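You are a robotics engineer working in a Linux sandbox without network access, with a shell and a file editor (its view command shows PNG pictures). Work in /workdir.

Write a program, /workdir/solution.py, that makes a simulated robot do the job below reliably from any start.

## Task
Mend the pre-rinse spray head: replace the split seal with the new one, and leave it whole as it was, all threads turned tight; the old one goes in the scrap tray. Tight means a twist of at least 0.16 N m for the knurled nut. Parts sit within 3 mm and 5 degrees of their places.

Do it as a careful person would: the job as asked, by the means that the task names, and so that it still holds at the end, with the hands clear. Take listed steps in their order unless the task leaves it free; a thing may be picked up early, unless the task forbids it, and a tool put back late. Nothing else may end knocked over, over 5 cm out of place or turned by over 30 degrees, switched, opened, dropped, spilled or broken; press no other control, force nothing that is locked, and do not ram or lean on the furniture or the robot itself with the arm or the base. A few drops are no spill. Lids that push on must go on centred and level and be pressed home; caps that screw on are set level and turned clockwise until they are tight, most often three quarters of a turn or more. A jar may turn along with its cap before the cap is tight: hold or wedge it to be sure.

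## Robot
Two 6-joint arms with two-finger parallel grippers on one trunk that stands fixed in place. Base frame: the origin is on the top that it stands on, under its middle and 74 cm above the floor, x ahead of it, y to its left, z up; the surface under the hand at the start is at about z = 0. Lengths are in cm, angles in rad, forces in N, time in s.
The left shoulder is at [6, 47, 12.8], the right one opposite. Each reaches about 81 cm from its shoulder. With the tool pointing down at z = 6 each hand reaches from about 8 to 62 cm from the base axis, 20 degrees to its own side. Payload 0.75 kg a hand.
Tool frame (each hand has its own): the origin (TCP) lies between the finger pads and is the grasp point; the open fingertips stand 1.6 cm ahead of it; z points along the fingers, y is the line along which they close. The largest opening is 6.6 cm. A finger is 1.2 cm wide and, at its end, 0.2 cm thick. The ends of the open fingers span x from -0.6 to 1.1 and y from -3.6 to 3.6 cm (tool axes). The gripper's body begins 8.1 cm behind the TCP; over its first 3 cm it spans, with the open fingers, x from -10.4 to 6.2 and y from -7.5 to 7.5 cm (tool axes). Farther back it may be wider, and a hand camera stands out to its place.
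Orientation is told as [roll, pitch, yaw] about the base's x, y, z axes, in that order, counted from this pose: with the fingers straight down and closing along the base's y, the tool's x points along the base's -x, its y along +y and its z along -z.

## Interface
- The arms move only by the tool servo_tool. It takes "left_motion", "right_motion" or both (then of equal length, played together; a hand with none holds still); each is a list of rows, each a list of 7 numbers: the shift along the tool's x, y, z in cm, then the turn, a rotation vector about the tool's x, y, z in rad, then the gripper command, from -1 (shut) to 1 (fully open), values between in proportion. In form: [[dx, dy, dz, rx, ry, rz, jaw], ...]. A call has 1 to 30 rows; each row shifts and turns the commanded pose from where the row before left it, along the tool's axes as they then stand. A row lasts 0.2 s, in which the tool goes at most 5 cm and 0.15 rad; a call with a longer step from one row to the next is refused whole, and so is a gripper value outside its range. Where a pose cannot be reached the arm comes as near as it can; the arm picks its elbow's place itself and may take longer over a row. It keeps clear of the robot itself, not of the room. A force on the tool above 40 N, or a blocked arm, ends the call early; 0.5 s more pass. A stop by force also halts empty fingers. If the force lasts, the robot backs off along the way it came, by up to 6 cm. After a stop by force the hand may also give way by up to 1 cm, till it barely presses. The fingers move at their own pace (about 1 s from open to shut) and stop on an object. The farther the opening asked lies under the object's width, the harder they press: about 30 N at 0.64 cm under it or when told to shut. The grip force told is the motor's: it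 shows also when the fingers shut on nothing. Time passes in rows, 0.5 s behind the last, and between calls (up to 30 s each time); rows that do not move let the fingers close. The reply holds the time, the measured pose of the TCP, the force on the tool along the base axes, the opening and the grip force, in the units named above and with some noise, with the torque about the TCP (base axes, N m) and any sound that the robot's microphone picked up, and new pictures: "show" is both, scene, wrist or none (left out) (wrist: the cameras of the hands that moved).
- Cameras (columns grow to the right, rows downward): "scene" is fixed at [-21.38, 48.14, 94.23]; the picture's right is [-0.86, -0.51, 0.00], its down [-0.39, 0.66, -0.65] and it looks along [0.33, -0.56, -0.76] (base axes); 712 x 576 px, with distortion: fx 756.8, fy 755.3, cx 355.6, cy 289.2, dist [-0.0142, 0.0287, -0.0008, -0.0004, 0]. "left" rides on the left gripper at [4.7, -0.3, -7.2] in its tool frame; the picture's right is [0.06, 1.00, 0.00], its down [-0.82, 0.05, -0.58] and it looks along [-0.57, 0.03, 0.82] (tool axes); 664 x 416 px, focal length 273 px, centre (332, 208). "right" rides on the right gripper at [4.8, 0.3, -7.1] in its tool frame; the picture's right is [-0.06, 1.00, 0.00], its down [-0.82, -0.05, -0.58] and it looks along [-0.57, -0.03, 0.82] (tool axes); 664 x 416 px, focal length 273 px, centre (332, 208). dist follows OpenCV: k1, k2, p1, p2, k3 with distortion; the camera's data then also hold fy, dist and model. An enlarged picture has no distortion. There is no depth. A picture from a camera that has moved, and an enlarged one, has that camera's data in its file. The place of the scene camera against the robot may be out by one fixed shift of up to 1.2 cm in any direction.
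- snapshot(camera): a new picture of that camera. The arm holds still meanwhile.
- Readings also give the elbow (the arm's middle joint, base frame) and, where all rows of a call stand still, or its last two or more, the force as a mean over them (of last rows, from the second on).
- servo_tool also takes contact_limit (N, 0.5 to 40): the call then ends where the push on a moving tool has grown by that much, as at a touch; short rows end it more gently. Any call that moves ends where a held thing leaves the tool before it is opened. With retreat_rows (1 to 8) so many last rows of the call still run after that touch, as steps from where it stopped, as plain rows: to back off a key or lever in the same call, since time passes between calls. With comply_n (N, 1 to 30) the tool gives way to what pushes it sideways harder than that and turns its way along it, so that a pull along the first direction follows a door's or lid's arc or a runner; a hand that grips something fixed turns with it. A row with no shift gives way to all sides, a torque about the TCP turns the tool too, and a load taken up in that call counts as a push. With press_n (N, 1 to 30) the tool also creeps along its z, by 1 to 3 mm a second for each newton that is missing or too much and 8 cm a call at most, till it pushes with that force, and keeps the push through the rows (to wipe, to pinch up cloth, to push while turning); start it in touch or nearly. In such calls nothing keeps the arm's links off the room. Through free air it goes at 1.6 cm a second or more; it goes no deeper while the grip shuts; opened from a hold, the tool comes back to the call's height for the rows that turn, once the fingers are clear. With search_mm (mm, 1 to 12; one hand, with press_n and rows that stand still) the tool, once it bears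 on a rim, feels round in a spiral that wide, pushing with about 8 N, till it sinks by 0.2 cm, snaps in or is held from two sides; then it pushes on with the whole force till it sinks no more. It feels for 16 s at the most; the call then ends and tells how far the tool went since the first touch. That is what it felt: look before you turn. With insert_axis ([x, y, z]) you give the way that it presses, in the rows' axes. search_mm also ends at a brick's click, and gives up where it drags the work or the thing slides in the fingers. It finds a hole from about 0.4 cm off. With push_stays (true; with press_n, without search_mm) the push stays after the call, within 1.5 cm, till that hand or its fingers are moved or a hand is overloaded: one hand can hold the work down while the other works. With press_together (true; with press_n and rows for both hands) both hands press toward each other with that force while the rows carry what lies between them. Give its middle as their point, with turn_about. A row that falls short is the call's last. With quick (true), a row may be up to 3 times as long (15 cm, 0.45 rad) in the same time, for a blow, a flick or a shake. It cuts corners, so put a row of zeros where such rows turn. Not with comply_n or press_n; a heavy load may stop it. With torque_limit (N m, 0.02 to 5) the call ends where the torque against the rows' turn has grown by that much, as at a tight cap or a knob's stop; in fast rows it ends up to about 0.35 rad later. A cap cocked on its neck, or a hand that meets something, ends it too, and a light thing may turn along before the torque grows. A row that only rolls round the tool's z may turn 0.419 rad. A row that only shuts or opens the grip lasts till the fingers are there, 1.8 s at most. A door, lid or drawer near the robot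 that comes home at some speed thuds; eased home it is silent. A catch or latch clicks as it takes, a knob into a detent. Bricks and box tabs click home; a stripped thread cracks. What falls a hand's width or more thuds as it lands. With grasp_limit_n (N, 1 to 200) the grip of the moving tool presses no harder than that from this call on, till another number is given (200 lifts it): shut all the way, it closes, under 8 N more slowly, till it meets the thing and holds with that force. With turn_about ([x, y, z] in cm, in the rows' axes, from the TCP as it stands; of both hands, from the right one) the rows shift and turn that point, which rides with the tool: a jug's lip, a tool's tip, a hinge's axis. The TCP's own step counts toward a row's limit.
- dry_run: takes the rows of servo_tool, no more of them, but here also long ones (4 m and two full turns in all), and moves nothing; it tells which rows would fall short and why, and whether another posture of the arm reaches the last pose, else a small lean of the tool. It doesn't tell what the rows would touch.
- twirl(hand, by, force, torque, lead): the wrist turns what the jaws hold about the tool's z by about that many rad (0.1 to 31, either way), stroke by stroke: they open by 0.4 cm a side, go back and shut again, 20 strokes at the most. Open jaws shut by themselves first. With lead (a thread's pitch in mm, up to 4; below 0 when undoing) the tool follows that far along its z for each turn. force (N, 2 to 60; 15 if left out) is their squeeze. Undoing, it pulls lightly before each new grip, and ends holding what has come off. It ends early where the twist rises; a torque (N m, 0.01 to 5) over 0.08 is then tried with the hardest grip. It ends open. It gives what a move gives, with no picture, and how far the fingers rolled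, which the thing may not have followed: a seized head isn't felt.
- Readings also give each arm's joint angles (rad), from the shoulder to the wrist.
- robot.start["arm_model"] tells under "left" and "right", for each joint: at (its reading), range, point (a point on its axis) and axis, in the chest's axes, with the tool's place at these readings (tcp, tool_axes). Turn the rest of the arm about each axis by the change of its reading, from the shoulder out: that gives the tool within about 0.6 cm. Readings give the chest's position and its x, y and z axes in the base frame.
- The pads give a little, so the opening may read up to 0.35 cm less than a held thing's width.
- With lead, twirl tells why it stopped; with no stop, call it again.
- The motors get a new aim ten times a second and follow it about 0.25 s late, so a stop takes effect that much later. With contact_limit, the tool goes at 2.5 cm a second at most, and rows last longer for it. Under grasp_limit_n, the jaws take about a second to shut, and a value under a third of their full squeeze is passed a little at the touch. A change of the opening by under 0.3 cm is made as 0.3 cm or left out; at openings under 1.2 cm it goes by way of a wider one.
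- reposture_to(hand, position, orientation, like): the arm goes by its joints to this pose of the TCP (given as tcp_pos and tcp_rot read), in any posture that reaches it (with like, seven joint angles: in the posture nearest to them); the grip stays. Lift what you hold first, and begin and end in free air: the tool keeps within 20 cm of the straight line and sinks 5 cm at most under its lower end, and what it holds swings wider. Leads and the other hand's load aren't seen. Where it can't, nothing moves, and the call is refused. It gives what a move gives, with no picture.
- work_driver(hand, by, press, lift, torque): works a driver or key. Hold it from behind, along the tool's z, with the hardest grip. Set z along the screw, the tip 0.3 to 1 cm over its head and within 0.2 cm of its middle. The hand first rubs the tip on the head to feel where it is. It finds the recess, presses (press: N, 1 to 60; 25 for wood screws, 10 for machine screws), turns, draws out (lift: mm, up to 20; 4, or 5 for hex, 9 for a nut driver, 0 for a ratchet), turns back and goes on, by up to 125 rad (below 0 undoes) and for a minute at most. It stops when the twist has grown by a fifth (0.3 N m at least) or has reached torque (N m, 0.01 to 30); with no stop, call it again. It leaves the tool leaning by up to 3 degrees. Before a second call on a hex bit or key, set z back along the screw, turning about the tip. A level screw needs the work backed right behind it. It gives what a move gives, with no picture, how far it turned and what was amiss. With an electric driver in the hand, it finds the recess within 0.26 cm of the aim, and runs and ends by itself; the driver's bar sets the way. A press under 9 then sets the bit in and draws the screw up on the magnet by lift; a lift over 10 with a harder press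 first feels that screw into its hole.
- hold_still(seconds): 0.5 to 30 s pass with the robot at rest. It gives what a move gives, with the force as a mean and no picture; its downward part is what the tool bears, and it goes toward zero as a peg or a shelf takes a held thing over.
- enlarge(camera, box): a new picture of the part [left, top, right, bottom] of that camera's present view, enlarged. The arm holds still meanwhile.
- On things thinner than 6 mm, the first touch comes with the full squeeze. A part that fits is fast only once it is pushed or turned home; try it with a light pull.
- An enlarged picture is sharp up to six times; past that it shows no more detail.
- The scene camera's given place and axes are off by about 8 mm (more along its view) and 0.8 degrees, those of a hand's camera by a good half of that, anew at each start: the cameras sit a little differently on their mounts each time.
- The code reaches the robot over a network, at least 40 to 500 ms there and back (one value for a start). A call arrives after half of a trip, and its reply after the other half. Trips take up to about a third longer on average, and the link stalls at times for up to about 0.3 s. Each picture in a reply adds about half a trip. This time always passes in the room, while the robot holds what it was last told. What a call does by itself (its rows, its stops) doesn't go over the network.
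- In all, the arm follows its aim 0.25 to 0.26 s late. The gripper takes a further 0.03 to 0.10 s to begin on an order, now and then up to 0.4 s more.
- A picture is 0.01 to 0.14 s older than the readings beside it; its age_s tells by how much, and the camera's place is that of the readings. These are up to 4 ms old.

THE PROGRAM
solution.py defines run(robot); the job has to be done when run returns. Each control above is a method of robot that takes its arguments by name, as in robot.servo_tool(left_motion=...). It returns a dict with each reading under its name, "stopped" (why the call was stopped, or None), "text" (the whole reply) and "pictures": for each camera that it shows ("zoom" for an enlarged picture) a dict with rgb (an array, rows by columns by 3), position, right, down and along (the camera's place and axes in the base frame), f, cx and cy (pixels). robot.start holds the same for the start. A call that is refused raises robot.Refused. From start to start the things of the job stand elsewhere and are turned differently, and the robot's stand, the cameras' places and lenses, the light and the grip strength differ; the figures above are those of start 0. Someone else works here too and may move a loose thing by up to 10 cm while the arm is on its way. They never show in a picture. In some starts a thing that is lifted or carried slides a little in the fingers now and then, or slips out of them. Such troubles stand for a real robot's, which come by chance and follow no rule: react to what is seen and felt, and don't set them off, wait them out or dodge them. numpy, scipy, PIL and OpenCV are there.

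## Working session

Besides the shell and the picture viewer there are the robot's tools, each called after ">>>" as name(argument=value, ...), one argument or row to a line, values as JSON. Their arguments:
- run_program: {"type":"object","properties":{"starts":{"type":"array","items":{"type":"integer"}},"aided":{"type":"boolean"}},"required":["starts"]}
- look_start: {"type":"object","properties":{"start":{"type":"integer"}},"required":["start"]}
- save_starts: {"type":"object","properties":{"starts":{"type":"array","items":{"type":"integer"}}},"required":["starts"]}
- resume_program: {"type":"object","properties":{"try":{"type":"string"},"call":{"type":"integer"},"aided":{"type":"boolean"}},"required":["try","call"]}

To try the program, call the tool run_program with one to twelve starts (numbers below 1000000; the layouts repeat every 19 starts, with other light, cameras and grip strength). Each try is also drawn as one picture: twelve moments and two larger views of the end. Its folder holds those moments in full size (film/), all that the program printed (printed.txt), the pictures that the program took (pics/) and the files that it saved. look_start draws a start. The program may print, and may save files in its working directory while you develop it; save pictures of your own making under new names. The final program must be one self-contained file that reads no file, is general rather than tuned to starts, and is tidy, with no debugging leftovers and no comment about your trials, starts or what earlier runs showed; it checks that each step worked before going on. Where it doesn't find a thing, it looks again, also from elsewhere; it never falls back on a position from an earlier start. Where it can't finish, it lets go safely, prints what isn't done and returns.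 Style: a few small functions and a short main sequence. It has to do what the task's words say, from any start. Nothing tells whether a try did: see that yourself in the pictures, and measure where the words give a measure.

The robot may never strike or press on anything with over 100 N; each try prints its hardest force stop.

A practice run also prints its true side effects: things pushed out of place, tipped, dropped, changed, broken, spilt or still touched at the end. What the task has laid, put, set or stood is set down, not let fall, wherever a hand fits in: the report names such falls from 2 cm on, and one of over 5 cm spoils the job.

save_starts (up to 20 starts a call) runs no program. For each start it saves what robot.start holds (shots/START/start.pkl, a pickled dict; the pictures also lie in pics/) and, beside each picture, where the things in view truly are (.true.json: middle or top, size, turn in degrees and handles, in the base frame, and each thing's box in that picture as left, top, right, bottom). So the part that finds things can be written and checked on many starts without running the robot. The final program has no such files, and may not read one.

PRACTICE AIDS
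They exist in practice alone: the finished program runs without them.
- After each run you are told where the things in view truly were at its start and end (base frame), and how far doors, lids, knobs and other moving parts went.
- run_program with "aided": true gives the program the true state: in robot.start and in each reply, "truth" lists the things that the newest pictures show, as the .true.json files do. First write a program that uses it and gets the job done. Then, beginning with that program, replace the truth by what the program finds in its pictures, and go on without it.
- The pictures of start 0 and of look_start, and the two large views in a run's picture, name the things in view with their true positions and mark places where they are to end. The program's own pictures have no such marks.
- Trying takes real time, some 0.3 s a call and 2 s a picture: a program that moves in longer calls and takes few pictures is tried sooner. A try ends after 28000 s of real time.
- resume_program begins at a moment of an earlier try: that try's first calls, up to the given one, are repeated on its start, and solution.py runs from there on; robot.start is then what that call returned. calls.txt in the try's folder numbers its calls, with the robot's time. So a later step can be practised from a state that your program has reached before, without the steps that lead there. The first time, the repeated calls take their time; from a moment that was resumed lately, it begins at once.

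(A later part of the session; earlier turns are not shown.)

```bash
cd /workdir && cat src/b_pictures.py
```

```text
# ---------------------------------------------------------------- pictures
class Picture:
    def __init__(self, data):
        self.rgb = cv2.GaussianBlur(data["rgb"].astype(np.float32), (0, 0), 0.7)
        red, green, blue = cv2.split(self.rgb)
        self.maps = {"dark": -np.log(self.rgb.max(axis=2) + 8), "blue": (blue - red) / 110,
                     "brass": (green - blue) / 100, "red": (red - green) / 160, "orange": (red - blue) / 250}
        self.focal = np.array([data["f"], data.get("fy", data["f"])])
        self.centre = np.array([data["cx"], data["cy"]]) - 0.5
        axes = Rotation.from_matrix(np.c_[data["right"], data["down"], data["along"]]).as_matrix()
        self.pose = frame(data["position"], axes)
        self.free = np.zeros(red.shape, np.uint8)
        self.free[4:-4, 4:-4] = 1

    def project(self, points):
        local = apply(inv(self.pose), points)
        return local[..., :2] / np.maximum(local[..., 2:], 0.1) * self.focal + self.centre

    @staticmethod
    def read(layer, pixels, order=1):
        return map_coordinates(layer, [pixels[..., 1], pixels[..., 0]], order=order, mode="nearest")

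    def blank(self, points, margin=3):
        """Leave the hull of these points out of all later searches."""
        hull = cv2.convexHull(np.clip(self.project(points), -5000, 5000).astype(np.int32))
        cv2.fillConvexPoly(self.free, hull, 0)
        cv2.polylines(self.free, [hull], True, 0, 2 * margin)

    def bare(self, points, around):
        """Which points show plain bench, judged by the bench around a place."""
        usual, seen = (np.log(np.stack([self.read(layer, pixels) for layer in cv2.split(self.rgb)], axis=-1) + 8)
                       for pixels in (self.project(square(around, 20, 1)), self.project(points)))
        inside = self.read(self.free, self.project(square(around, 20, 1)), 0) > 0
        change = seen - np.median(usual[inside], axis=0)
        return (np.ptp(change, axis=-1) < 0.2) & (np.abs(change.mean(axis=-1)) < 0.4)

    def trace(self, pose, edges):
        """Pixels and outward unit normals of a shape's edges."""
        pixels, along, out = (self.project(apply(pose, edges[:, :3] + step))
                              for step in (0, 0.002 * edges[:, 3:6], 0.01 * edges[:, 6:]))
        normal = (along - pixels)[:, ::-1] * [1, -1]
        normal /= norm(normal, axis=1, keepdims=True) + 1e-12
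        return pixels, normal * np.sign(((out - pixels) * normal).sum(axis=1, keepdims=True))

    def find_edges(self, colour, pixels, normal, reach):
        """How far along each normal the colour ends, and whether it plainly does."""
        steps = np.arange(-reach - 1, reach + 1.1, 0.5)
        scan = pixels[:, None] + steps[:, None] * normal[:, None]
        across = normal[:, None, ::-1] * [1, -1]
        profile = np.mean([self.read(self.maps[colour], scan + side * across) for side in (-1.5, 0, 1.5)], axis=0)
        drop, steps = profile[:, :-4] - profile[:, 4:], steps[2:-2]
        drop *= self.read(self.free, scan[:, 2:-2], 0)
        best = np.argmax(drop * np.exp(-0.5 * (steps / reach) ** 2), axis=1).clip(1, len(steps) - 2)
        before, peak, after = (drop[np.arange(len(best)), best + k] for k in (-1, 0, 1))
        fine = np.clip(0.25 * (before - after) / np.minimum(before - 2 * peak + after, -1e-6), -0.5, 0.5)
        return steps[best] + fine, peak > 0.06

    def fit(self, outline, guess, spread, reaches=(10, 6, 4, 3, 3)):
        """Lay an outline on the picture; spread tells how far (xy, z, tilt, yaw) may be off the guess.

        Gives the pose and the share of the outline that was found there.
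        """
        pose, weight = guess, np.repeat([*spread, BLUR], [2, 1, 2, 1, 1]) ** -2.0
        for reach in reaches:
            sets = [(colour, edges, *self.trace(pose, edges))
                    for colour, edges in outline(apply(inv(pose), self.pose[:3, 3])) if len(edges)]
            edges, pixels, normal = (np.vstack([each[k] for each in sets]) for k in (1, 2, 3))
            offset, plain = map(np.concatenate, zip(*(self.find_edges(c, p, n, reach) for c, _, p, n in sets)))
            visible = self.read(self.free, pixels, 0) > 0
            slope = np.array([((self.project(apply(shifted(pose, step), edges[:, :3])) - pixels) * normal).sum(axis=1)
                              for step in 1e-4 * np.eye(6)]).T / 1e-4
            slope = np.c_[slope, np.ones(len(slope))]
            step, prior = np.zeros(7), np.r_[gap(pose, guess), 0]
            for scale in np.geomspace(reach, max(0.4, reach / 8), 6):
                trust = (plain & visible) / (1 + ((offset - slope @ step) / scale) ** 2) / max(0.7, scale) ** 2
                step = np.linalg.solve(slope.T @ (trust[:, None] * slope) + np.diag(weight),
                                       slope.T @ (trust * offset) + weight * prior)
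            pose = shifted(pose, step)
        found = plain & visible & (np.abs(offset - slope @ step) < 1.2)
        return pose, found.sum() / max(visible.sum(), 0.4 * len(found))

    def guesses(self, thing, around, half, count=4, cell=0.1):
        """The likeliest poses, with scores, of a thing that stands in the plane of a pose, within a square."""
        grid = square(UP * thing.height, half + 8, cell)
        pixels = self.project(apply(around, grid))
        rise_y, rise_x = np.gradient(cv2.GaussianBlur(self.read(self.maps[thing.colour], pixels), (0, 0), 1))
        weight = self.read(self.free, pixels, 0) / (np.hypot(rise_x, rise_y) + 0.03)
        found = []
        for yaw in thing.yaws:
            stencil = self.stencil(thing, around, yaw, cell)
            score = -sum(cv2.filter2D(rise * weight, -1, stencil[..., k].copy(), borderType=cv2.BORDER_CONSTANT)
                         for k, rise in enumerate((rise_x, rise_y)))
            score[np.abs(grid[..., :2]).max(axis=2) > half] = 0
            for _ in range(count):
                best = np.unravel_index(score.argmax(), score.shape)
                found.append((score[best], around @ level(grid[best], 0, yaw)))
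                cv2.circle(score, (int(best[1]), int(best[0])), int(min(1.5, half / 2) / cell), 0, -1)
        return sorted(found, key=lambda each: -each[0])[:count]

    def stencil(self, thing, around, yaw, cell):
        """The thing's outline as it falls on the plane of its top: a kernel of outward directions."""
        eye, axes = apply(inv(around @ level((0, 0), 0, yaw)), self.pose[:3, 3]), turn(UP * yaw)[:2]
        edges = thing.outline(eye)[0][1]
        flat = eye + (edges[:, :3] - eye) * (eye[2] - thing.height) / (eye[2] - edges[:, 2:3])
        cells = np.round(flat @ axes.T / cell).astype(int)
        size = np.abs(cells).max()
        kernel = np.zeros((2 * size + 1, 2 * size + 1, 2))
        np.add.at(kernel, (cells[:, 1] + size, cells[:, 0] + size), edges[:, 6:] @ axes.T)
        return kernel / len(edges)

    def find(self, thing, around, half, rise, tilt, possible=lambda pose: True):
        """The pose of a thing near a pose, or None; rise and tilt tell how far it may be off that plane."""
        fits = [(score, *self.fit(thing.outline, guess, (0.5, rise, tilt, 0.05), (5, 4, 3, 2, 2)))
                for score, guess in self.guesses(thing, around, half) if possible(guess)]
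        _, pose, match = max(fits, key=lambda each: each[0] * each[2], default=(0, None, 0))
        return pose if match > thing.plain else None

    def find_head(self, head, ring, middle, half):
        """The pose of the whole spray head, known by its bumper ring with the blue handle beside it, or None."""
        best, pose = 0.08, None
        for score, guess in self.guesses(ring, level(middle, ring.seat), half, 6):
            for yaw in np.arange(-np.pi, np.pi, 0.05):
                trial = level(guess[:3, 3], 0, yaw)
                blue = np.clip([self.read(self.maps["blue"], self.project(apply(trial, [(x, y, 3) for x in range(7, 15)])))
                                for y in (-1, -0.5, 0.5, 1, -3, 3)], 0, 1)
                merit = score * (blue[:4].mean() - blue[4:].mean())
                if merit > best:
                    best, pose = merit, trial
        return None if pose is None else level(pose[:3, 3], 0, heading(self.fit(head.outline, pose, (1, 0.1, 0.005, 0.06))[0]))
```

```bash
cd /workdir && cat src/c_arm.py
```

```text
# ---------------------------------------------------------------- arms
class Arm:
    """One arm. Its true pose is the reading plus an error that is measured in its camera's pictures."""

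    def __init__(self, robot, side, sounds):
        self.robot, self.side, self.sounds = robot, side, sounds
        self.model = robot.start["arm_model"][side]
        self.shoulder = np.add(robot.start["chest position"], self.model["point"][1])
        self.rest = hover(self.shoulder + (22, 0, 0), 28)
        self.error, self.doubt, self.slack = np.zeros(6), 0.06, np.zeros(6)
        self.head_error = None                       # the error when the hand is over the spray head
        self.jaw, self.load, self.held = 1.0, None, None
        self.note(robot.start)
        self.aim = self.read
        self.mount = inv(self.read) @ Picture(robot.start["pictures"][side]).pose

    @property
    def pose(self):
        return shifted(self.read, self.error)

    def note(self, reply):
        self.reply, self.width = reply, reply[self.side + "_grip_width"]
        axes = Rotation.from_euler("xyz", reply[self.side + "_tcp_rot"]).as_matrix() @ DOWN
        self.read = frame(reply[self.side + "_tcp_pos"], axes)
        self.sounds += re.findall("snap|pop", str(reply.get("heard")))

    def stretch(self, pose):
        return norm(apply(pose, (0, 0, -FOREHAND)) - self.shoulder)

    def toward(self, pose):
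        """The pose, drawn in toward the shoulder as far as it is out of reach."""
        inward = (self.shoulder - pose[:3, 3]) * (1, 1, 0)
        while self.stretch(pose) > REACH:
            pose = shifted(pose, inward / 200)
        return pose

    def reaches(self, pose, spare=0.0):
        x, y, _ = apply(pose, (0, 0, -FOREHAND)) - self.shoulder
        return self.stretch(pose) < REACH - spare and np.hypot(x, y) > 16 and abs(np.arctan2(y, x) - heading(pose)) < 2.85

    def jacobian(self):
        link, joints = np.eye(4), []
        for axis, point, rest, angle in zip(self.model["axis"], self.model["point"], self.model["at"],
                                            self.reply[self.side + "_joint angles"]):
            if any(axis):
                joints.append((link[:3, :3] @ axis, apply(link, point)))
                link = link @ frame(point, turn(np.multiply(axis, angle - rest))) @ frame(np.negative(point))
        tcp = apply(link, self.model["tcp"])
        return np.array([np.r_[np.cross(axis, tcp - point), axis] for axis, point in joints]).T

    def servo(self, rows, **options):
        """Play rows, and keep track of what the fingers hold."""
        self.note(self.robot.servo_tool(**{self.side + "_motion": np.array(rows, float).tolist()}, **options))
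        stopped = self.reply["stopped"]
        if stopped:
            self.aim = self.read
        if stopped and self.load:
            self.note(self.robot.hold_still(seconds=1))
        if self.load:
            self.load.pose = self.pose @ self.held
            if self.width < self.load.least:
                self.load = None
                raise Retry("it slipped out of the fingers")
        if stopped and not options.keys() & {"torque_limit", "press_n"} and "left the tool" not in stopped:
            raise Retry(stopped)

    def send(self, step=(0, 0, 0, 0, 0, 0), pace=3.0, **options):
        """Shift and turn the commanded pose by a step given in base axes."""
        step, before, rows = np.array(step, float), self.read, []
        count = int(np.ceil(max(norm(step[:3]) / pace, norm(step[3:]) / 0.12, 1e-6)))
        for row in range(count):
            axes = self.aim[:3, :3].T
            rows.append([*(axes @ step[:3] / count), *(axes @ step[3:] / count), self.jaw])
            self.aim = shifted(self.aim, step / count)
            if len(rows) == 30 or row == count - 1:
                self.servo(rows, **options)
                rows = []
        asked, moved = np.linalg.solve(self.jacobian(), np.c_[step, gap(before, self.read)]).T
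        self.slack = np.clip(self.slack + asked - moved, -SLACK, SLACK)
        self.slack = np.where((np.abs(moved) > 0.003) & (asked * moved > 0), np.sign(moved) * SLACK, self.slack)

    def move(self, target, wrist=True, **options):
        """One move toward a true pose, with the dead band of each joint taken up."""
        jacobian, wanted = self.jacobian(), gap(self.pose, target)
        joints = np.linalg.solve(jacobian, wanted)
        if not wrist:
            joints = np.r_[np.linalg.solve(jacobian[:3, :3], wanted[:3]), 0, 0, 0]
        effect = np.abs(joints) * norm(jacobian[:3], axis=0)
        take_up = (np.sign(joints) * SLACK - self.slack) * np.clip(effect / [0.03, 0.1, 0.03, 1, 1, 1] - 1, 0, 1)
        self.send((wanted if wrist else jacobian @ joints) + jacobian @ take_up, **options)

    def settle(self, target, within=0.06, height=0.2, lean=0.02, tries=10):
        """Trim the pose till it is on the target; the sticky wrist joints are left out of the last trims."""
        for _ in range(tries):
            miss = np.abs(gap(self.pose, target))
            if norm(miss[:2]) < within and miss[2] < height and miss[3:].max() < lean:
                return
            self.move(target, wrist=miss[3:].max() > lean or miss[:3].max() > 0.8)

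    def rise(self, height=TRAVEL):
        if self.pose[2, 3] < height - 0.7:
            self.move(shifted(self.pose, UP * (height - self.pose[2, 3])), pace=2)

    def travel(self, target):
        """Go up, across and down to a pose."""
        miss = gap(self.pose, target)
        if norm(miss[:2]) > 1.5 or norm(miss[3:]) > 0.2:
            self.rise()
            self.move(shifted(target, UP * max(TRAVEL - target[2, 3], 0)))
        self.settle(target, 0.4, 0.5, 0.04, 3)

    def park(self):
        if not self.load:
            self.open_to(6.6)
        self.rise(20)
        self.travel(self.rest)

    def creep(self, target, beyond=0.0, step=0.25):
        """Step down or up to the target, or that far beyond it, unless something holds the hand; tells if it did."""
        way, lag, moving = np.sign(target[2, 3] - self.pose[2, 3]), 0.0, False
        while (left := way * (target[2, 3] - self.pose[2, 3]) + beyond) > 0.08:
            asked, before = min(step, max(left, 0.15)), self.pose[2, 3]
            self.move(shifted(target, UP * (before + way * asked - target[2, 3])), wrist=False)
            moved = way * (self.pose[2, 3] - before)
            moving |= moved > 0.1
            lag = 0.0 if moved > 0.5 * asked else lag + asked - moved
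            if lag > (2.4 * step if moving and self.load else 1.7) or -way * self.reply[self.side + "_force"][2] > 22:
                self.send([0, 0, -way * max(lag, 0.6), 0, 0, 0])
                return True
        return False

    def press(self, force, **options):
        self.servo([[0, 0, 0, 0, 0, 0, self.jaw]] * 8, press_n=force, **options)
        self.aim = self.read

    def roll(self, angle, pace=0.3, **options):
        """Turn the tool about its own axis, clockwise from above if positive; tells how far it got."""
        count, before = int(np.ceil(abs(angle) / pace)), self.read
        self.aim = self.aim @ frame(axes=turn(UP * angle))
        self.servo([[0, 0, 0, 0, 0, angle / count, self.jaw]] * count, **options)
        return gap(before, self.read)[3:] @ before[:3, 2]

    def twist(self):
        return -self.read[:3, 2] @ self.reply[self.side + "_wrist_torque"]

    def open_to(self, width):
        self.load = None
        jaw = float(np.clip(width / 3.3 - 1, -1, 1))
        if jaw != self.jaw:
            self.jaw = jaw
            self.servo([[0, 0, 0, 0, 0, 0, jaw]] * 2)

    def shut_on(self, part, least):
        self.open_to(0)
        if not least < self.width < 2 * part.radius + 0.3:
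            raise Retry(f"the fingers shut to {self.width:.1f} cm, not on it")

    def look(self, fingers=False):
        """A picture of the hand's camera at its true pose, by default without the fingers and what they hold."""
        self.send(show="wrist")
        picture = Picture(self.reply["pictures"][self.side])
        picture.pose = self.pose @ self.mount
        for side in () if fingers else (-1, 1):
            finger = finger_points(self.width) * (1, side, 1)
            picture.blank(apply(self.pose, finger[finger[:, 2] > -5]))
        if self.load:
            self.measure_load(picture)
        return picture

    def calibrate(self):
        """Find how the camera sits on the hand from the fingers in its picture."""
        picture = self.look(fingers=True)
        picture.pose = self.mount
        tool, match = picture.fit(lambda eye: finger_outline(self.width), np.eye(4), (0.5, 0.5, 0.004, 0.008), WIDE)
        if match > 0.7:
            self.mount = inv(tool) @ self.mount
        return match > 0.7

    def correct(self, change):
        """Take it that the tool truly stands at change @ pose."""
        self.error = gap(self.read, change @ self.pose)

    def take(self, part, yaw, fitted):
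        """Shut the fingers on a part and note how it sits in them. Rubber keeps its shape while it is fitted."""
        self.shut_on(part, 2 * part.radius - 0.5 if fitted else part.least)
        self.load = part
        self.held = inv(self.pose) @ level(part.pose[:3, 3], part.pose[2, 3], yaw if part.soft else heading(part.pose))
        self.held[1, 3] = 0

    def carrying_to(self, place):
        """The tool's pose that has the held part at a level place, with the hand facing the same way."""
        return place @ level((0, 0), 0, heading(frame(axes=DOWN) @ self.held)) @ inv(self.held)

    def measure_load(self, picture):
        """See how the part sits in the fingers, and leave it out of the picture."""
        self.load.squash = min(self.width / (2 * self.load.radius) + 0.015, 1) if self.load.soft else 1
        seen = picture.find(self.load, self.pose @ self.held, 0.8, 0.3, 0.08)
        if seen is not None:
            self.held = inv(self.pose) @ seen
        picture.blank(apply(self.pose @ self.held, self.load.hull()), 4)
        self.load.squash = 1
```

```bash
cd /workdir && cat src/d_bench.py
```

```text
# ---------------------------------------------------------------- the work
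class Bench:
    def __init__(self, robot):
        self.robot, self.head, self.tray = robot, Head(), Tray()
        self.sounds = []    # the bumper ring pops as it comes off and snaps as it goes home
        self.arms = [Arm(robot, side, self.sounds) for side in ("left", "right")]
        self.parts = self.nut, self.ring, self.face, self.old, self.new = (
            #    name, colour, radius, bore, height, seat, entry, grip height
            Nut("knurled nut", "brass", 1.27, 0.47, 2.1, 8.9, STUD_TOP, 1.0),
            Rubber("bumper ring", "blue", 2.88, 1.94, 3.36, 6.07, 8.9, 1.45),
            Face("spray face", "dark", 2.33, 0.53, 1.0, 7.9, STUD_TOP, 0.4),
            Rubber("split seal", "dark", 1.8, 1.17, 0.9, 7.0, 7.8, 0.33),
            Rubber("new seal", "red", 1.8, 1.17, 0.9, 7.0, 7.8, 0.33))
        self.fixed = [(np.eye(4), 0, 0, 4.6, 6), (np.eye(4), 0, 0, 3.5, 99)]
        self.fixed += [(level(arm.shoulder, 0), 0, 0, 11, 99) for arm in self.arms]
        self.overview = None

    # ------------------------------------------------------------ finding things
    def survey(self):
        """Find the spray head, the tray and the new seal."""
        for arm in self.arms:
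            arm.park()
            if not any(arm.calibrate() or arm.move(shifted(arm.pose, (-3, 0, -2))) for _ in range(3)):
                print(f"The {arm.side} camera's place is taken as given.")
        self.overview = self.scene()
        self.head.pose = self.search(self.head, lambda view: view.find_head(self.head, self.ring, MIDDLE, 26))
        arm = self.use(self.nearest(self.head.pose))
        self.over_head(arm, 20)
        self.over_head(arm)
        shift = frame(np.r_[-arm.error[:2], 0])
        arm.correct(shift)
        self.head.pose, self.overview.pose = shift @ self.head.pose, shift @ self.overview.pose
        for arm in sorted(self.arms, key=lambda each: each is not arm):
            for _ in range(2):
                self.over_head(self.use(arm))
        for part in (self.nut, self.ring, self.face, self.old):
            part.pose = self.head.pose @ frame(UP * part.seat)
        for thing in (self.tray, self.new):
            thing.pose = self.search(thing, lambda view: self.spot(view, thing, MIDDLE, 34))

    def scene(self):
        return Picture(self.robot.snapshot(camera="scene")["pictures"]["scene"])

    def spot(self, picture, thing, middle, half, doubt=0.03):
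        """Find a loose thing in a picture, in a place where it can lie."""
        others = [part for part in self.parts if part is not thing and part.pose is not None and part.pose[2, 3] < 1]
        solid = self.fixed + self.head.blocks()[1:4] + [part.blocks()[0] for part in others if thing is not self.tray]
        return picture.find(thing, level(middle, 0), half, 0.15 + 10 * doubt, doubt,
                            lambda pose: room(pose[None, :3, 3], solid) > 0.7)

    def search(self, thing, finder):
        """Look for a thing: in the overview if it is new to us, and then through the hands' cameras."""
        last = level(MIDDLE, 0) if thing.pose is None else thing.pose
        lookouts = [hover((x, y), 22, yaw) for x in (16, 27) for y in (-24, -8, 8, 24) for yaw in (-1.2, 0, 1.2)]
        lookouts.sort(key=lambda pose: apart(pose @ frame((-5, 0, 0)), last))
        for lookout in [None] * (thing.pose is None) + lookouts:
            if lookout is None:
                pose = finder(self.overview)
            else:
                arm = self.use(self.nearest(lookout))
                arm.travel(lookout)
                pose = finder(arm.look())
            if pose is not None and self.nearest(pose).stretch(hover(pose[:3, 3])) < REACH + 5:
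                return level(pose[:3, 3], 0, heading(pose))
        raise GiveUp(f"the {thing.name} is nowhere to be seen")

    def register(self, arm):
        """Measure the hand's true pose against the vice; gives the picture."""
        picture, head = arm.look(), self.head
        seen, match = picture.fit(head.outline, head.pose, (0.5, 0.5, max(arm.doubt, 0.02), 0.04))
        if match < 0.75:
            guesses = [head.pose] + [pose for _, pose in picture.guesses(head, head.pose, 7, 2)]
            fits = [picture.fit(head.outline, guess, (2, 2, max(arm.doubt, 0.02), 0.06), WIDE) for guess in guesses]
            seen, match = max([(seen, match)] + fits, key=lambda each: each[1])
        if match < 0.5:
            raise Retry("the vice isn't plain to see")
        arm.correct(head.pose @ inv(seen))
        arm.doubt, picture.pose = 0.01, arm.pose @ arm.mount
        return picture

    def over_head(self, arm, height=TRAVEL):
        arm.travel(arm.toward(self.head.pose @ hover((PAD, 0), height)))
        picture = self.register(arm)
        arm.head_error = arm.error
        return picture

    def at_head(self, opening):
        """Bring the nearer hand close over the head."""
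        arm = self.use(self.nearest(self.head.pose))
        arm.open_to(opening)
        self.over_head(arm)
        self.over_head(arm, 14)
        return arm

    def sight(self, arm, thing, half):
        """Measure a thing on the bench. It lies level, so its seeming tilt and height are the hand's error."""
        seen = self.spot(arm.look(), thing, thing.pose[:3, 3], half, arm.doubt)
        if seen is None:
            return False
        tcp = arm.pose[:3, 3]
        change = frame(tcp, turn(np.cross(seen[:3, 2], UP))) @ frame(-tcp)
        seen = change @ seen
        arm.correct(frame(-UP * seen[2, 3]) @ change)
        arm.doubt = max(arm.doubt / 2, 0.01)
        thing.pose = level(seen[:3, 3], 0, heading(seen))
        return True

    def follow(self, arm, thing):
        """Measure a thing on the bench; if it has gone, search for it."""
        if not self.sight(arm, thing, 13):
            thing.pose = self.search(thing, lambda view: self.spot(view, thing, thing.pose[:3, 3], 22))
            raise Retry(f"the {thing.name} wasn't where it was last seen")

    def see_fitted(self, picture, part):
        """Measure a part on the stud; tells if it is there. The split seal doesn't show there and is felt for."""
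        seat = self.head.pose @ frame(UP * (part.seat + part.play / 2))
        seen = seat if part is self.old else picture.find(part, seat, 0.4, 0.3, 0.03)
        if seen is None:
            seen = picture.find(part, seat @ frame(UP * 0.6), 1.2, 0.6, 0.2)
        if seen is not None:
            part.pose = seen
        return seen is not None

    def find(self, arm, part):
        """Go and look at a part where it was last; if it isn't there, search."""
        arm.open_to(part.opening)
        if apart(part.pose, self.head.pose) < 4 and part.pose[2, 3] > 5:
            self.over_head(arm)
            if self.see_fitted(self.over_head(arm, 14), part):
                return
        part.pose = level(part.pose[:3, 3], 0, heading(part.pose))
        arm.travel(self.approach(part.grasp(*self.best_grasp(arm, part)), TRAVEL))
        self.follow(arm, part)
        if self.where(part) is self.tray:
            self.follow(arm, self.tray)

    # ------------------------------------------------------------ planning
    def nearest(self, pose):
        return min(self.arms, key=lambda arm: norm(pose[:3, 3] - arm.shoulder))

    def use(self, arm):
        """Clear the bench for one arm."""
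        for other in self.arms:
            if other is not arm and apart(other.pose, other.rest) > 3:
                other.park()
        return arm

    def best_arm(self, part, goal):
        """The arm that reaches the part, and if can be its goal too, with the least stretch."""
        def cost(arm):
            here, there = (arm.stretch(hover(thing.pose[:3, 3])) for thing in (part, goal or part))
            return max(here - REACH, 0), max(here, there)
        return min(self.arms, key=cost)

    def blocks(self, without):
        things = [self.head, self.tray] + [part for part in self.parts if part is not without and not self.fitted(part)]
        return self.fixed + [block for thing in things for block in thing.blocks()]

    def fitted(self, part):
        return apart(part.pose, self.head.pose) < 1.5 and part.pose[2, 3] > 5

    def where(self, part):
        """The head or the tray if the part is in its place there, None if it lies on the bench, else the part."""
        x, y, _ = np.abs(apply(inv(self.tray.pose), part.pose[:3, 3]))
        if not self.fitted(part):
            return self.tray if x < 6 and y < 4.5 else None
        miss = gap(self.head.pose @ frame(UP * part.seat), part.pose)
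        seated = norm(miss[:2]) < 0.27 and miss[2] < 0.3 + part.play and norm(miss[3:5]) < 0.08
        return self.head if seated else part

    @staticmethod
    def approach(grasp, height):
        """The pose at this height on the way to a grasp along the tool's axis."""
        return grasp @ frame((0, 0, (height - grasp[2, 3]) / grasp[2, 2]))

    def best_grasp(self, arm, part):
        """The yaw and lean that keep the hand clearest of the other things."""
        hand = np.vstack([hand_points(part.opening) - UP * back for back in (0, 4)])
        choices = [(yaw, lean) for yaw in np.linspace(-1.56, 1.56, 13) for lean in (0, -0.18, 0.18, -0.36, 0.36)]
        poses = [part.grasp(*choice) for choice in choices]
        clear = room(np.array([apply(pose, hand) for pose in poses]), self.blocks(part))
        reached = [arm.reaches(pose) and arm.reaches(self.approach(pose, TRAVEL)) for pose in poses]
        merit = np.minimum(clear, 1.5) - np.abs(choices) @ (0.15, 1.2) + 20 * np.array(reached)
        return choices[merit.argmax()]

    def free_place(self, part, arms):
        """A bare place near the head that these arms reach, with room for the hand."""
        places = square(self.head.pose[:3, 3], 27, 1.5).reshape(-1, 3)
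        places = np.array([p for p in places if all(arm.reaches(hover(p), spare=2) for arm in arms)])
        shape = np.vstack([apply(hover((PAD, 0), part.grip + TIP), hand_points(6.6)), part.hull()])
        clear = room(places[:, None] + shape, self.blocks(part))
        bare = self.overview.bare(places[:, None] + square((3, 0, 0), 6, 2).reshape(-1, 3), MIDDLE).mean(axis=1)
        way = places - self.head.pose[:3, 3]
        aside = norm(way, axis=1) + np.abs(places[:, 0] - MIDDLE[0]) + 4 * np.maximum(way[:, 0] - 8, 0)
        merit = np.minimum(clear, 2.5) + 3 * bare - 0.05 * aside
        return places[merit.argmax()]

    # ------------------------------------------------------------ moving parts
    def bring(self, part, goal=None):
        """Put a part on the head, in the tray or, with no goal, on the bench, and see that it is there."""
        for _ in range(6):
            arm = self.use(next((arm for arm in self.arms if arm.load), self.best_arm(part, goal)))
            if not arm.load:
                self.find(arm, part)
                if self.where(part) is goal:
                    return
                if self.best_arm(part, goal) is not arm:
                    continue
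                self.pick(arm, part)
            if goal is None or not arm.reaches(hover(goal.pose[:3, 3])):
                self.lay_down(arm, part, self.arms if goal else [arm])
            elif goal is self.tray:
                self.put_in_tray(arm, part)
            elif tilt_of(arm.held) > 0.1:
                self.lay_down(arm, part, [arm])
            else:
                self.fit_on(arm, part)
        raise GiveUp(f"the {part.name} won't stay in its place")

    def pick(self, arm, part):
        fitted = self.fitted(part)
        yaw, lean = (heading(self.head.pose), 0) if fitted else self.best_grasp(arm, part)
        if self.where(part) is self.head and not part.play:
            part.pose[2, 3] = part.seat
        clear = part.height - part.grip + 0.6
        for above in (clear,) if fitted else (clear + 4, clear):
            grasp = part.grasp(yaw, lean)
            if above > clear:
                arm.travel(self.approach(grasp, TRAVEL))
                arm.settle(self.approach(grasp, grasp[2, 3] + above), 0.3, 0.4)
            else:
                arm.settle(shifted(grasp, UP * above), 0.15, 0.3)
            if fitted:
                self.register(arm)
            elif not self.sight(arm, part, 2):
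                raise Retry("it is no longer under the hand")
        grasp = part.grasp(yaw, lean)
        arm.settle(shifted(grasp, UP * clear), height=0.3)
        if arm.creep(grasp, step=0.35):
            arm.move(shifted(arm.pose, UP * 0.2), wrist=False)
        elif arm.pose[2, 3] < grasp[2, 3] - 0.1:
            arm.move(grasp, wrist=False)
        try:
            arm.take(part, yaw, fitted)
        except Retry:
            if part is self.old and arm.width < 2 * part.radius:
                part.pose[2, 3] = 0
            raise
        self.lift(arm, part, fitted)

    def lift(self, arm, part, fitted):
        start = arm.pose
        if not fitted:
            arm.move(shifted(start, UP * 1.5), pace=1)
            arm.move(self.approach(shifted(start, UP * 1.5), TRAVEL), pace=2)
        elif arm.creep(shifted(start, UP * (STUD_TOP + 0.8 - part.pose[2, 3])), step=0.6):
            arm.open_to(part.opening)
            if part is self.nut:
                self.unscrew(4)
            raise Retry("it is stuck on the stud")

    def set_down(self, arm, part, place):
        """Lower the part to a level place till it rests there, and let go."""
        target = arm.carrying_to(place)
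        arm.travel(shifted(target, UP * 3))
        arm.settle(shifted(target, UP * 1.2), 0.3, 0.3, 0.03)
        arm.creep(target, beyond=0.15)
        self.release(arm, part)

    def release(self, arm, part):
        """Ease off, so that no fingertip drags as it opens, let go and draw the fingers clear."""
        around = arm.pose
        arm.move(shifted(around, UP * 0.12), wrist=False)
        arm.open_to(part.opening)
        arm.move(shifted(around, UP * (part.height - part.grip + 1)), wrist=False, pace=1)

    def lay_down(self, arm, part, arms):
        place = self.free_place(part, arms)
        arm.travel(hover(place + (PAD, 0, 0)))
        picture, points = arm.look(), square(place, part.radius + 1, 0.5)
        if (picture.bare(points, place) | (picture.read(picture.free, picture.project(points), 0) == 0)).mean() < 0.93:
            self.fixed.append((level(place, 0), 0, 0, 2, 1))
            raise Retry("its place on the bench isn't free")
        self.set_down(arm, part, level(place, 0))

    def put_in_tray(self, arm, part):
        for height in (TRAVEL, TRAVEL, 10):
            arm.travel(hover(self.tray.pose[:3, 3], height))
            self.follow(arm, self.tray)
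        self.set_down(arm, part, level(self.tray.pose[:3, 3], self.tray.floor))

    def fit_on(self, arm, part):
        """Line the part up with the stud, lower it to its seat and let go. Where it catches, feel for the way."""
        def at(height):
            return arm.carrying_to(self.head.pose @ frame(UP * height))

        def caught():
            return arm.pose[2, 3] - at(part.seat + part.play)[2, 3] > 0.35

        arm.error = arm.head_error
        arm.travel(self.head.pose @ hover((PAD, 0)))
        arm.look()
        if tilt_of(arm.held) > 0.1:
            raise Retry("it sits askew in the fingers")
        for height in sorted({STUD_TOP + 0.8, part.entry + 0.8}, reverse=True):
            arm.settle(at(height), 0.15, 0.3)
            arm.look()
        arm.settle(at(part.entry + 0.6), 0.05, 0.3)
        arm.creep(at(part.seat + part.play), beyond=0.6)
        for _ in range(2):
            if caught():
                arm.press(8, search_mm=3)
        if caught():
            arm.move(at(STUD_TOP + 1), wrist=False, pace=0.6)
            raise Retry("it caught above its seat")
        self.release(arm, part)

    def press_ring(self):
        """Press on the bumper ring's rim with the fingertips till it snaps home."""
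        ring = self.ring
        self.bring(ring, self.head)
        arm, rim = self.at_head(ring.radius + ring.bore - 0.3), hover((PAD, 0), ring.seat + ring.height + TIP)
        arm.settle(shifted(self.head.pose @ rim, UP * 0.9), 0.08, 0.3)
        arm.creep(self.head.pose @ rim, beyond=0.6)
        for force in (22, 27, 30):
            arm.press(force)
            if self.sounds[-1:] == ["snap"]:
                return arm.rise()
        raise Retry("the ring didn't snap home")

    # ------------------------------------------------------------ the nut
    def take_nut(self, arm, yaw):
        """Grip the nut on the stud with the hand turned to this yaw; tells how far it stands above its seat."""
        nut = self.nut
        arm.open_to(nut.opening)
        arm.roll(heading(inv(self.head.pose) @ arm.pose) - yaw + 1e-6, pace=0.4)
        if not self.see_fitted(self.register(arm), nut):
            raise Retry("the nut isn't to be seen on the stud")
        target = self.head.pose @ hover((0, 0), nut.pose[2, 3] + nut.grip + TIP + 0.1, yaw) @ frame((-0.1, 0, 0))
        arm.settle(target, 0.08, 0.2, 0.04, 6)
        arm.shut_on(nut, nut.least)
        return nut.pose[2, 3] - nut.seat

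    def unscrew(self, strokes=16):
        """Turn the nut out of its thread; lifting it shows whether that was enough."""
        arm = self.at_head(self.nut.opening)
        for _ in range(strokes):
            self.take_nut(arm, -STROKE / 2)
            arm.roll(-STROKE)
        arm.open_to(self.nut.opening)
        arm.roll(STROKE / 2)

    def tighten(self):
        """Run the nut down till it meets the face, then turn it on in small steps till the twist is there."""
        arm, friction = self.at_head(self.nut.opening), []
        while True:
            rise = self.take_nut(arm, STROKE / 2)
            if arm.roll(STROKE, torque_limit=0.12) < STROKE - 0.2 and rise < 0.25:
                break
            friction.append(arm.twist())
            if len(friction) > 30:
                raise GiveUp("the nut doesn't run down its thread")
        needed = TWIST + np.clip(np.median(friction or [0.1]), 0.03, 0.2)
        for _ in range(3):
            self.take_nut(arm, STROKE / 4)
            twists = [0.0]
            for _ in range(20):
                arm.roll(0.06)
                twists.append(arm.twist())
                if min(twists[-2:]) > needed:
                    return arm.open_to(self.nut.opening)
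        raise GiveUp("the nut doesn't come tight")

    # ------------------------------------------------------------ finishing
    def check(self):
        """See that the split seal still lies in the tray and that the head is whole."""
        self.bring(self.old, self.tray)
        picture = self.register(self.at_head(6.6))
        for part in (self.ring, self.nut):
            if not self.see_fitted(picture, part) or part.pose[2, 3] > part.seat + 0.3:
                raise Retry(f"the {part.name} doesn't show in its place")
        if self.sounds[-1:] != ["snap"]:
            self.press_ring()

    def clear(self):
        """Lay down whatever is still held and take the hands away."""
        for arm in self.arms:
            for step in ([lambda: arm.load and self.lay_down(arm, arm.load, [arm]), arm.park]):
                with suppress(GiveUp, self.robot.Refused):
                    persist(step)


def persist(step, *things):
    """Take a step, and begin it afresh where it goes amiss."""
    for _ in range(12):
        try:
            return step(*things)
        except Retry as trouble:
            print(f"Again, since {trouble}.")
    raise GiveUp("the same step went amiss again and again")


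def run(robot):
    bench = Bench(robot)
    steps = [("find the things", bench.survey), ("undo the nut", bench.unscrew)]
    steps += [(f"take off the {part.name}", bench.bring, part) for part in (bench.nut, bench.ring, bench.face)]
    steps += [("scrap the split seal", bench.bring, bench.old, bench.tray)]
    steps += [(f"fit the {part.name}", bench.bring, part, bench.head) for part in (bench.new, bench.face)]
    steps += [("fit the bumper ring", bench.press_ring), ("fit the nut", bench.bring, bench.nut, bench.head),
              ("tighten the nut", bench.tighten), ("check the work", bench.check)]
    try:
        while steps:
            persist(*steps[0][1:])
            steps.pop(0)
        print("The spray head is mended.")
    except (GiveUp, robot.Refused) as trouble:
        print(f"Stopped, since {trouble}. Not done: {', '.join(step[0] for step in steps)}.")
    bench.clear()
```

```bash
cd /workdir && cat src/z_debug.py; cat dev/mk dev/pr dev/tr dev/off.py dev/ed.py; ls runs | tail -20
```

```text
# ======== debug harness (not part of the final program)
np.set_printoptions(precision=2,suppress=True,linewidth=200)
def _deg(v): return np.r_[v[:3],np.degrees(v[3:])].round(2)
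_S={'n':0}
def _truth(arm,part):
    for t in arm.reply.get('truth') or []:
        if t['name']==part.name: return t
def _wrap(cls,name,after):
    f=getattr(cls,name)
    def g(self,*a,**k):
        r=f(self,*a,**k);after(self,r,*a,**k);return r
    setattr(cls,name,g)
def _pre(cls,name,before):
    f=getattr(cls,name)
    def g(self,*a,**k):
        before(self,*a,**k);return f(self,*a,**k)
    setattr(cls,name,g)
def _tr(arm,part):
    t=_truth(arm,part)
    return '' if not t else f" true {t.get('centre')} tilt {t.get('tilt')}"
_fit=Picture.fit
def _fit2(self,*a,**k):
    r=_fit(self,*a,**k);_S['m']=max(r[1],_S['m']) if _S.get('in') else r[1];return r
Picture.fit=_fit2
_pre(Picture,'find',lambda *a,**k:_S.update({'m':0,'in':1}))
_wrap(Picture,'find',lambda *a,**k:_S.update({'in':0}))
def _T(): return f"[{_S['n']} {_S['t']:.0f}s]"
_wrap(Arm,'calibrate',lambda s,r:print(' calib',s.side,round(_S['m'],2),s.mount[:3,3]))
_pre(Bench,'register',lambda *a:_S.update(ms=[]))
_wrap(Picture,'fit',lambda s,r,*a,**k:_S.setdefault('ms',[]).append(r[1]) if getattr(a[0],'__self__',None).__class__ is Head else None)
_wrap(Bench,'register',lambda s,r,a:_S.get('quiet') or print('   reg',round(max(_S['ms']),2),'err',_deg(a.error),'z',a.pose[2,3].round(1)))
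_wrap(Bench,'sight',lambda s,r,a,t,h:print('   sight',t.name,r,round(_S['m'],2),t.pose[:2,3],'err',_deg(a.error),'z',a.pose[2,3].round(1),_tr(a,t)))
_wrap(Bench,'see_fitted',lambda s,r,p,t:_S.get('quiet') or print('   fitted',t.name,r,round(_S['m'],2),_deg(gap(s.head.pose@frame(UP*t.seat),t.pose))))
def _ml(a,r,p):
    print('   held',a.load.name,round(_S['m'],2),a.held[:3,3],np.degrees(a.held[:2,2]),'w',a.width,'bel',apply(a.pose@a.held,UP*a.load.height/2),_tr(a,a.load))
_wrap(Arm,'measure_load',_ml)
_wrap(Arm,'creep',lambda a,r,t,**k:print('   creep',r,_deg(gap(t,a.pose))[:3],'F',a.reply[a.side+'_force']))
_wrap(Arm,'shut_on',lambda a,r,p,l:_S.get('quiet') or print('   shut',a.width,a.reply[a.side+'_grasp_force']))
_wrap(Bench,'survey',lambda s,r:print('survey',_T(),s.head.pose[:2,3],np.degrees(heading(s.head.pose)).round(1),'tray',s.tray.pose[:2,3],'seal',s.new.pose[:2,3]))
_wrap(Bench,'best_grasp',lambda s,r,a,p:r!=(0,0) and print('   grasp',np.round(r,2)))
_wrap(Bench,'free_place',lambda s,r,p,a:print('   place',r))
for _n in('pick','lay_down','put_in_tray','fit_on','find'):
    _pre(Bench,_n,lambda s,a,p,*x,_n=_n:print(' ',_n,a.side,p.name,_T()))
_pre(Bench,'take_nut',lambda s,*a:_S.update(quiet=1))
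def _tn(s,r,a,y):
    _S['quiet']=0;t=_truth(a,s.nut);print(f'({r:.2f}',end=') ')
_wrap(Bench,'take_nut',_tn)
_wrap(Arm,'twist',lambda a,r:(_S.update(tw=r),print(f'{r:.2f}',end=' ')))
_wrap(Arm,'press',lambda a,r,f,**k:print('   press',f,k,a.pose[:3,3],a.reply[a.side+'_force'],a.reply['stopped']))
_wrap(Bench,'tighten',lambda s,r:print('\n tight',round(_S['tw'],2),_T()))
import builtins as _b, atexit
_log=[]
def print(*a,end='\n'): _log.append(' '.join(map(str,a))+end)
_run=run
def run(robot):
    try: _run(robot)
    finally:
        txt=''.join(_log);open('log.txt','w').write(txt)
        keep=[l[:80] for l in re.sub('(Again|Stopped), s','\n\\1, s',txt).split('\n') if l.startswith(('The ','Again','Stopped'))]
        _b.print('\n'.join([k for i,k in enumerate(keep) if k not in keep[:i]][-6:]))
import pickle as _pk
class _Proxy:
    def __init__(s,r): s._r=r;s.start=r.start;s.Refused=r.Refused
    def __getattr__(s,k):
        f=getattr(s._r,k)
        def g(**a):
            _S['n']+=1;r=f(**a);_S['t']=r.get('clock',0)
            for sd in('left','right'):
                if sd+'_motion' in a:
                    m=np.array(a[sd+'_motion']);_H.append(f"     {_T()} {sd} {len(m)} rows {m[:,:6].sum(0)} jaw {m[-1,6]:.2f} -> {r[sd+'_tcp_pos']} F {r[sd+'_force']} w {r[sd+'_grip_width']} {(r['stopped'] or '')[:70]}")
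            if r.get('stopped') and not {'torque_limit','search_mm'}&a.keys(): print('\n'.join(['   STOP']+_H[-5:]))
            snd=[r['heard']] if 'heard' in r else [l for l in r['text'].split('\n') if 'heard' in l.lower()]
            if snd: print('   SOUND',_T(),snd)
            return r
        return g
_states={};_H=[]
def _dump(b,*a):
    _states[_S['n']]=_pk.dumps(dict(poses=[t.pose for t in (b.head,b.tray,*b.parts)],fixed=b.fixed,
      arms=[{k:(v.name if k=='load' and v else {x:y for x,y in v.items() if x!='pictures'} if k=='reply' else v) for k,v in vars(m).items() if k!='robot'} for m in b.arms]))
    _S['ov']=vars(b.overview)
for _n in('pick','lay_down','put_in_tray','fit_on','find','unscrew','tighten'): _pre(Bench,_n,_dump)
def restore(robot,folder,n):
    st,ov,start=_pk.load(open(f'/workdir/runs/{folder}/states.pkl','rb'));d=_pk.loads(st[n])
    now=robot.start;robot.start=start;b=Bench(robot);robot.start=now;_S['n']=n
    for t,p in zip((b.head,b.tray,*b.parts),d['poses']):t.pose=p
    b.fixed=d['fixed'];b.overview=Picture.__new__(Picture);vars(b.overview).update(ov)
    for m,v in zip(b.arms,d['arms']):
        vars(m).update(v);m.sounds=b.sounds;m.load=next((p for p in b.parts if p.name==v['load']),None)
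    return b
_run2=run
def run(robot):
    global _run
    robot=_Proxy(robot);_S['t']=0
    if 'trial' in globals():
        try: trial(robot)
        finally: _b.print(''.join(_log))
        return
    try: _run2(robot)
    finally: _pk.dump((_states,_S.get('ov'),dict(robot.start)),open('states.pkl','wb'))

_fails=[]
def _keep(p,r,thing,around,half,rise,tilt,*a):
    if r is None and len(_fails)<8:
        _fails.append(dict(n=_S['n'],name=thing.name,rgb=p.rgb.astype(np.float16),pose=p.pose,focal=p.focal,centre=p.centre,free=p.free,args=(around,half,rise,tilt),squash=getattr(thing,'squash',1)))
        _pk.dump(_fails,open('fails.pkl','wb'))
_wrap(Picture,'find',_keep)
#!/bin/bash
cd /workdir; cat src/a_geometry.py src/b_pictures.py src/c_arm.py src/d_bench.py > solution.py
[ "$1" = final ] || cat src/z_debug.py >> solution.py
[ -n "$1" ] && [ "$1" != final ] && cat "$1" >> solution.py
python3 -c "import ast;ast.parse(open('/workdir/solution.py').read())"; wc -l solution.py
#!/bin/bash
d=$(ls -d /workdir/runs/*_start$1 | tail -1); echo $d; f=$(find $d -name log.txt | head -1); cut -c1-${2:-200} ${f:-$d/printed.txt}
#!/bin/bash
# dev/tr START [before] [after] [max]: context of the trouble lines
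dev/pr $1 ${5:-190} | grep -v "   reg 0.9\|   reg 1.0" | grep -B${2:-5} -A${3:-2} -m${4:-3} "Again\|Stopped"
import sys;sys.path.insert(0,'/workdir')
exec(''.join(open(f'/workdir/src/{f}.py').read() for f in('a_geometry','b_pictures')))
from dev.geo import load
from dev.tile import tile
from dev.shots import *
np.set_printoptions(precision=2,suppress=True,linewidth=200)
_src=open('/workdir/src/d_bench.py').read();_a=_src.index('self.new = (')+11;_b=_src.index('))\n',_a)+2
nut,ring,face,old,new=eval(_src[_a:_b])
tray=Tray();head=Head()
def draw(p,outline,pose,im=None,col=(0,255,0),k=1):
    im=cv2.resize(p.rgb[...,::-1].clip(0,255).astype(np.uint8),None,fx=k,fy=k,interpolation=cv2.INTER_CUBIC) if im is None else im
    for _,e in outline(apply(inv(pose),p.pose[:3,3])):
        for u in (p.project(apply(pose,e[:,:3]))+.5)*k-.5: cv2.circle(im,tuple(np.round(u).astype(int)),1 if k>1 else 0,col,-1)
    return im
def sub(p,*pairs):
    p='/workdir/src/'+p+'.py';s=open(p).read()
    for a,b in pairs:
        assert s.count(a)==1,(p,a,s.count(a))
        s=s.replace(a,b)
    open(p,'w').write(s)
def cut(p,start,end,new):
    p='/workdir/src/'+p+'.py';s=open(p).read()
    a=s.index(start);b=s.index(end,a+1) if end else len(s)
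    open(p,'w').write(s[:a]+new+s[b:])
029_start18
030_start0
030_start1
030_start2
030_start3
030_start4
030_start5
031_start2
032_start10
032_start11
032_start12
032_start6
032_start8
032_start9
033_start1
033_start13
033_start3
033_start6
033_start8
033_start9
```

```bash
cd /workdir && dev/tr 8 12 14 2 170
```

```text
   shut 3.5 33.0
   creep False [ 0.03 -0.07 -0.02] F [3.4, 3.4, -4.5]
  lay_down right split seal [283 365s]
   place [ 9.38 -4.44  0.  ]
   held split seal 0.9 [ 0.15 -0.    2.27] [ 4.87 -0.12] w 1.73 bel [ 9.52 -4.5  14.39]  true [9.9, -5.2, 14.6] tilt 2
   creep False [ 0.02 -0.06 -0.15] F [-1.1, -10.9, 2.2]
  find left split seal [302 389s]
   grasp [0.26 0.18]
   sight split seal True 0.88 [ 9.45 -4.87] err [-0.41  0.5   0.6  -1.53  2.8   2.36] z 16.7  true [9.7, -5.2, 0.5] tilt 0
  pick left split seal [305 396s]
   sight split seal True 0.83 [ 9.69 -4.69] err [-0.41  0.5   0.57 -1.52  2.78  2.36] z 7.0  true [9.7, -5.2, 0.5] tilt 0
   sight split seal False 0.24 [ 9.69 -4.69] err [-0.41  0.5   0.57 -1.52  2.78  2.36] z 3.0  true [9.7, -5.2, 0.5] tilt 0
Again, since it is no longer under the hand.
  find left split seal [312 403s]
   sight split seal True 0.91 [ 9.55 -4.9 ] err [-0.41  0.5   0.6  -1.58  2.77  2.36] z 17.0  true [9.7, -5.2, 0.5] tilt 0
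  pick left split seal [316 408s]
   sight split seal True 0.86 [ 9.69 -4.74] err [-0.41  0.5   0.56 -1.65  2.74  2.35] z 7.4  true [9.7, -5.2, 0.5] tilt 0
   sight split seal False 0.0 [ 9.69 -4.74] err [-0.41  0.5   0.56 -1.65  2.74  2.35] z 2.9  true [6.0, -10.5, 0.5] tilt 0
Again, since it is no longer under the hand.
  find left split seal [322 414s]
   sight split seal True 0.91 [  5.83 -10.36] err [-0.41  0.5   0.56 -1.7   2.73  2.35] z 17.0  true [6.0, -10.5, 0.5] tilt 0
  find right split seal [330 426s]
   grasp [-0.26  0.  ]
   sight split seal True 0.92 [ 5.39 -9.71] err [ 0.04 -0.01  0.32 -0.97  0.96  2.7 ] z 16.2  true [6.0, -10.5, 0.5] tilt 0
  pick right split seal [334 433s]
   grasp [-0.52  0.  ]
   sight split seal True 0.94 [ 5.42 -9.81] err [ 0.04 -0.01  0.28 -0.9   1.07  2.7 ] z 7.2  true [6.0, -10.5, 0.5] tilt 0
   sight split seal True 0.91 [ 5.47 -9.82] err [ 0.04 -0.01  0.3  -0.81  1.28  2.7 ] z 3.0  true [6.0, -10.5, 0.5] tilt 0
   creep False [ 0.01 -0.06 -0.02] F [-1.2, -9.8, 1.9]
   shut 1.73 32.5
  lay_down right split seal [346 448s]
   place [ 9.38 -4.44  0.  ]
   held split seal 0.86 [ 0.25 -0.03  2.01] [0.61 1.68] w 1.73 bel [ 9.29 -4.53 14.89]  true [9.7, -5.2, 15.0] tilt 2
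```

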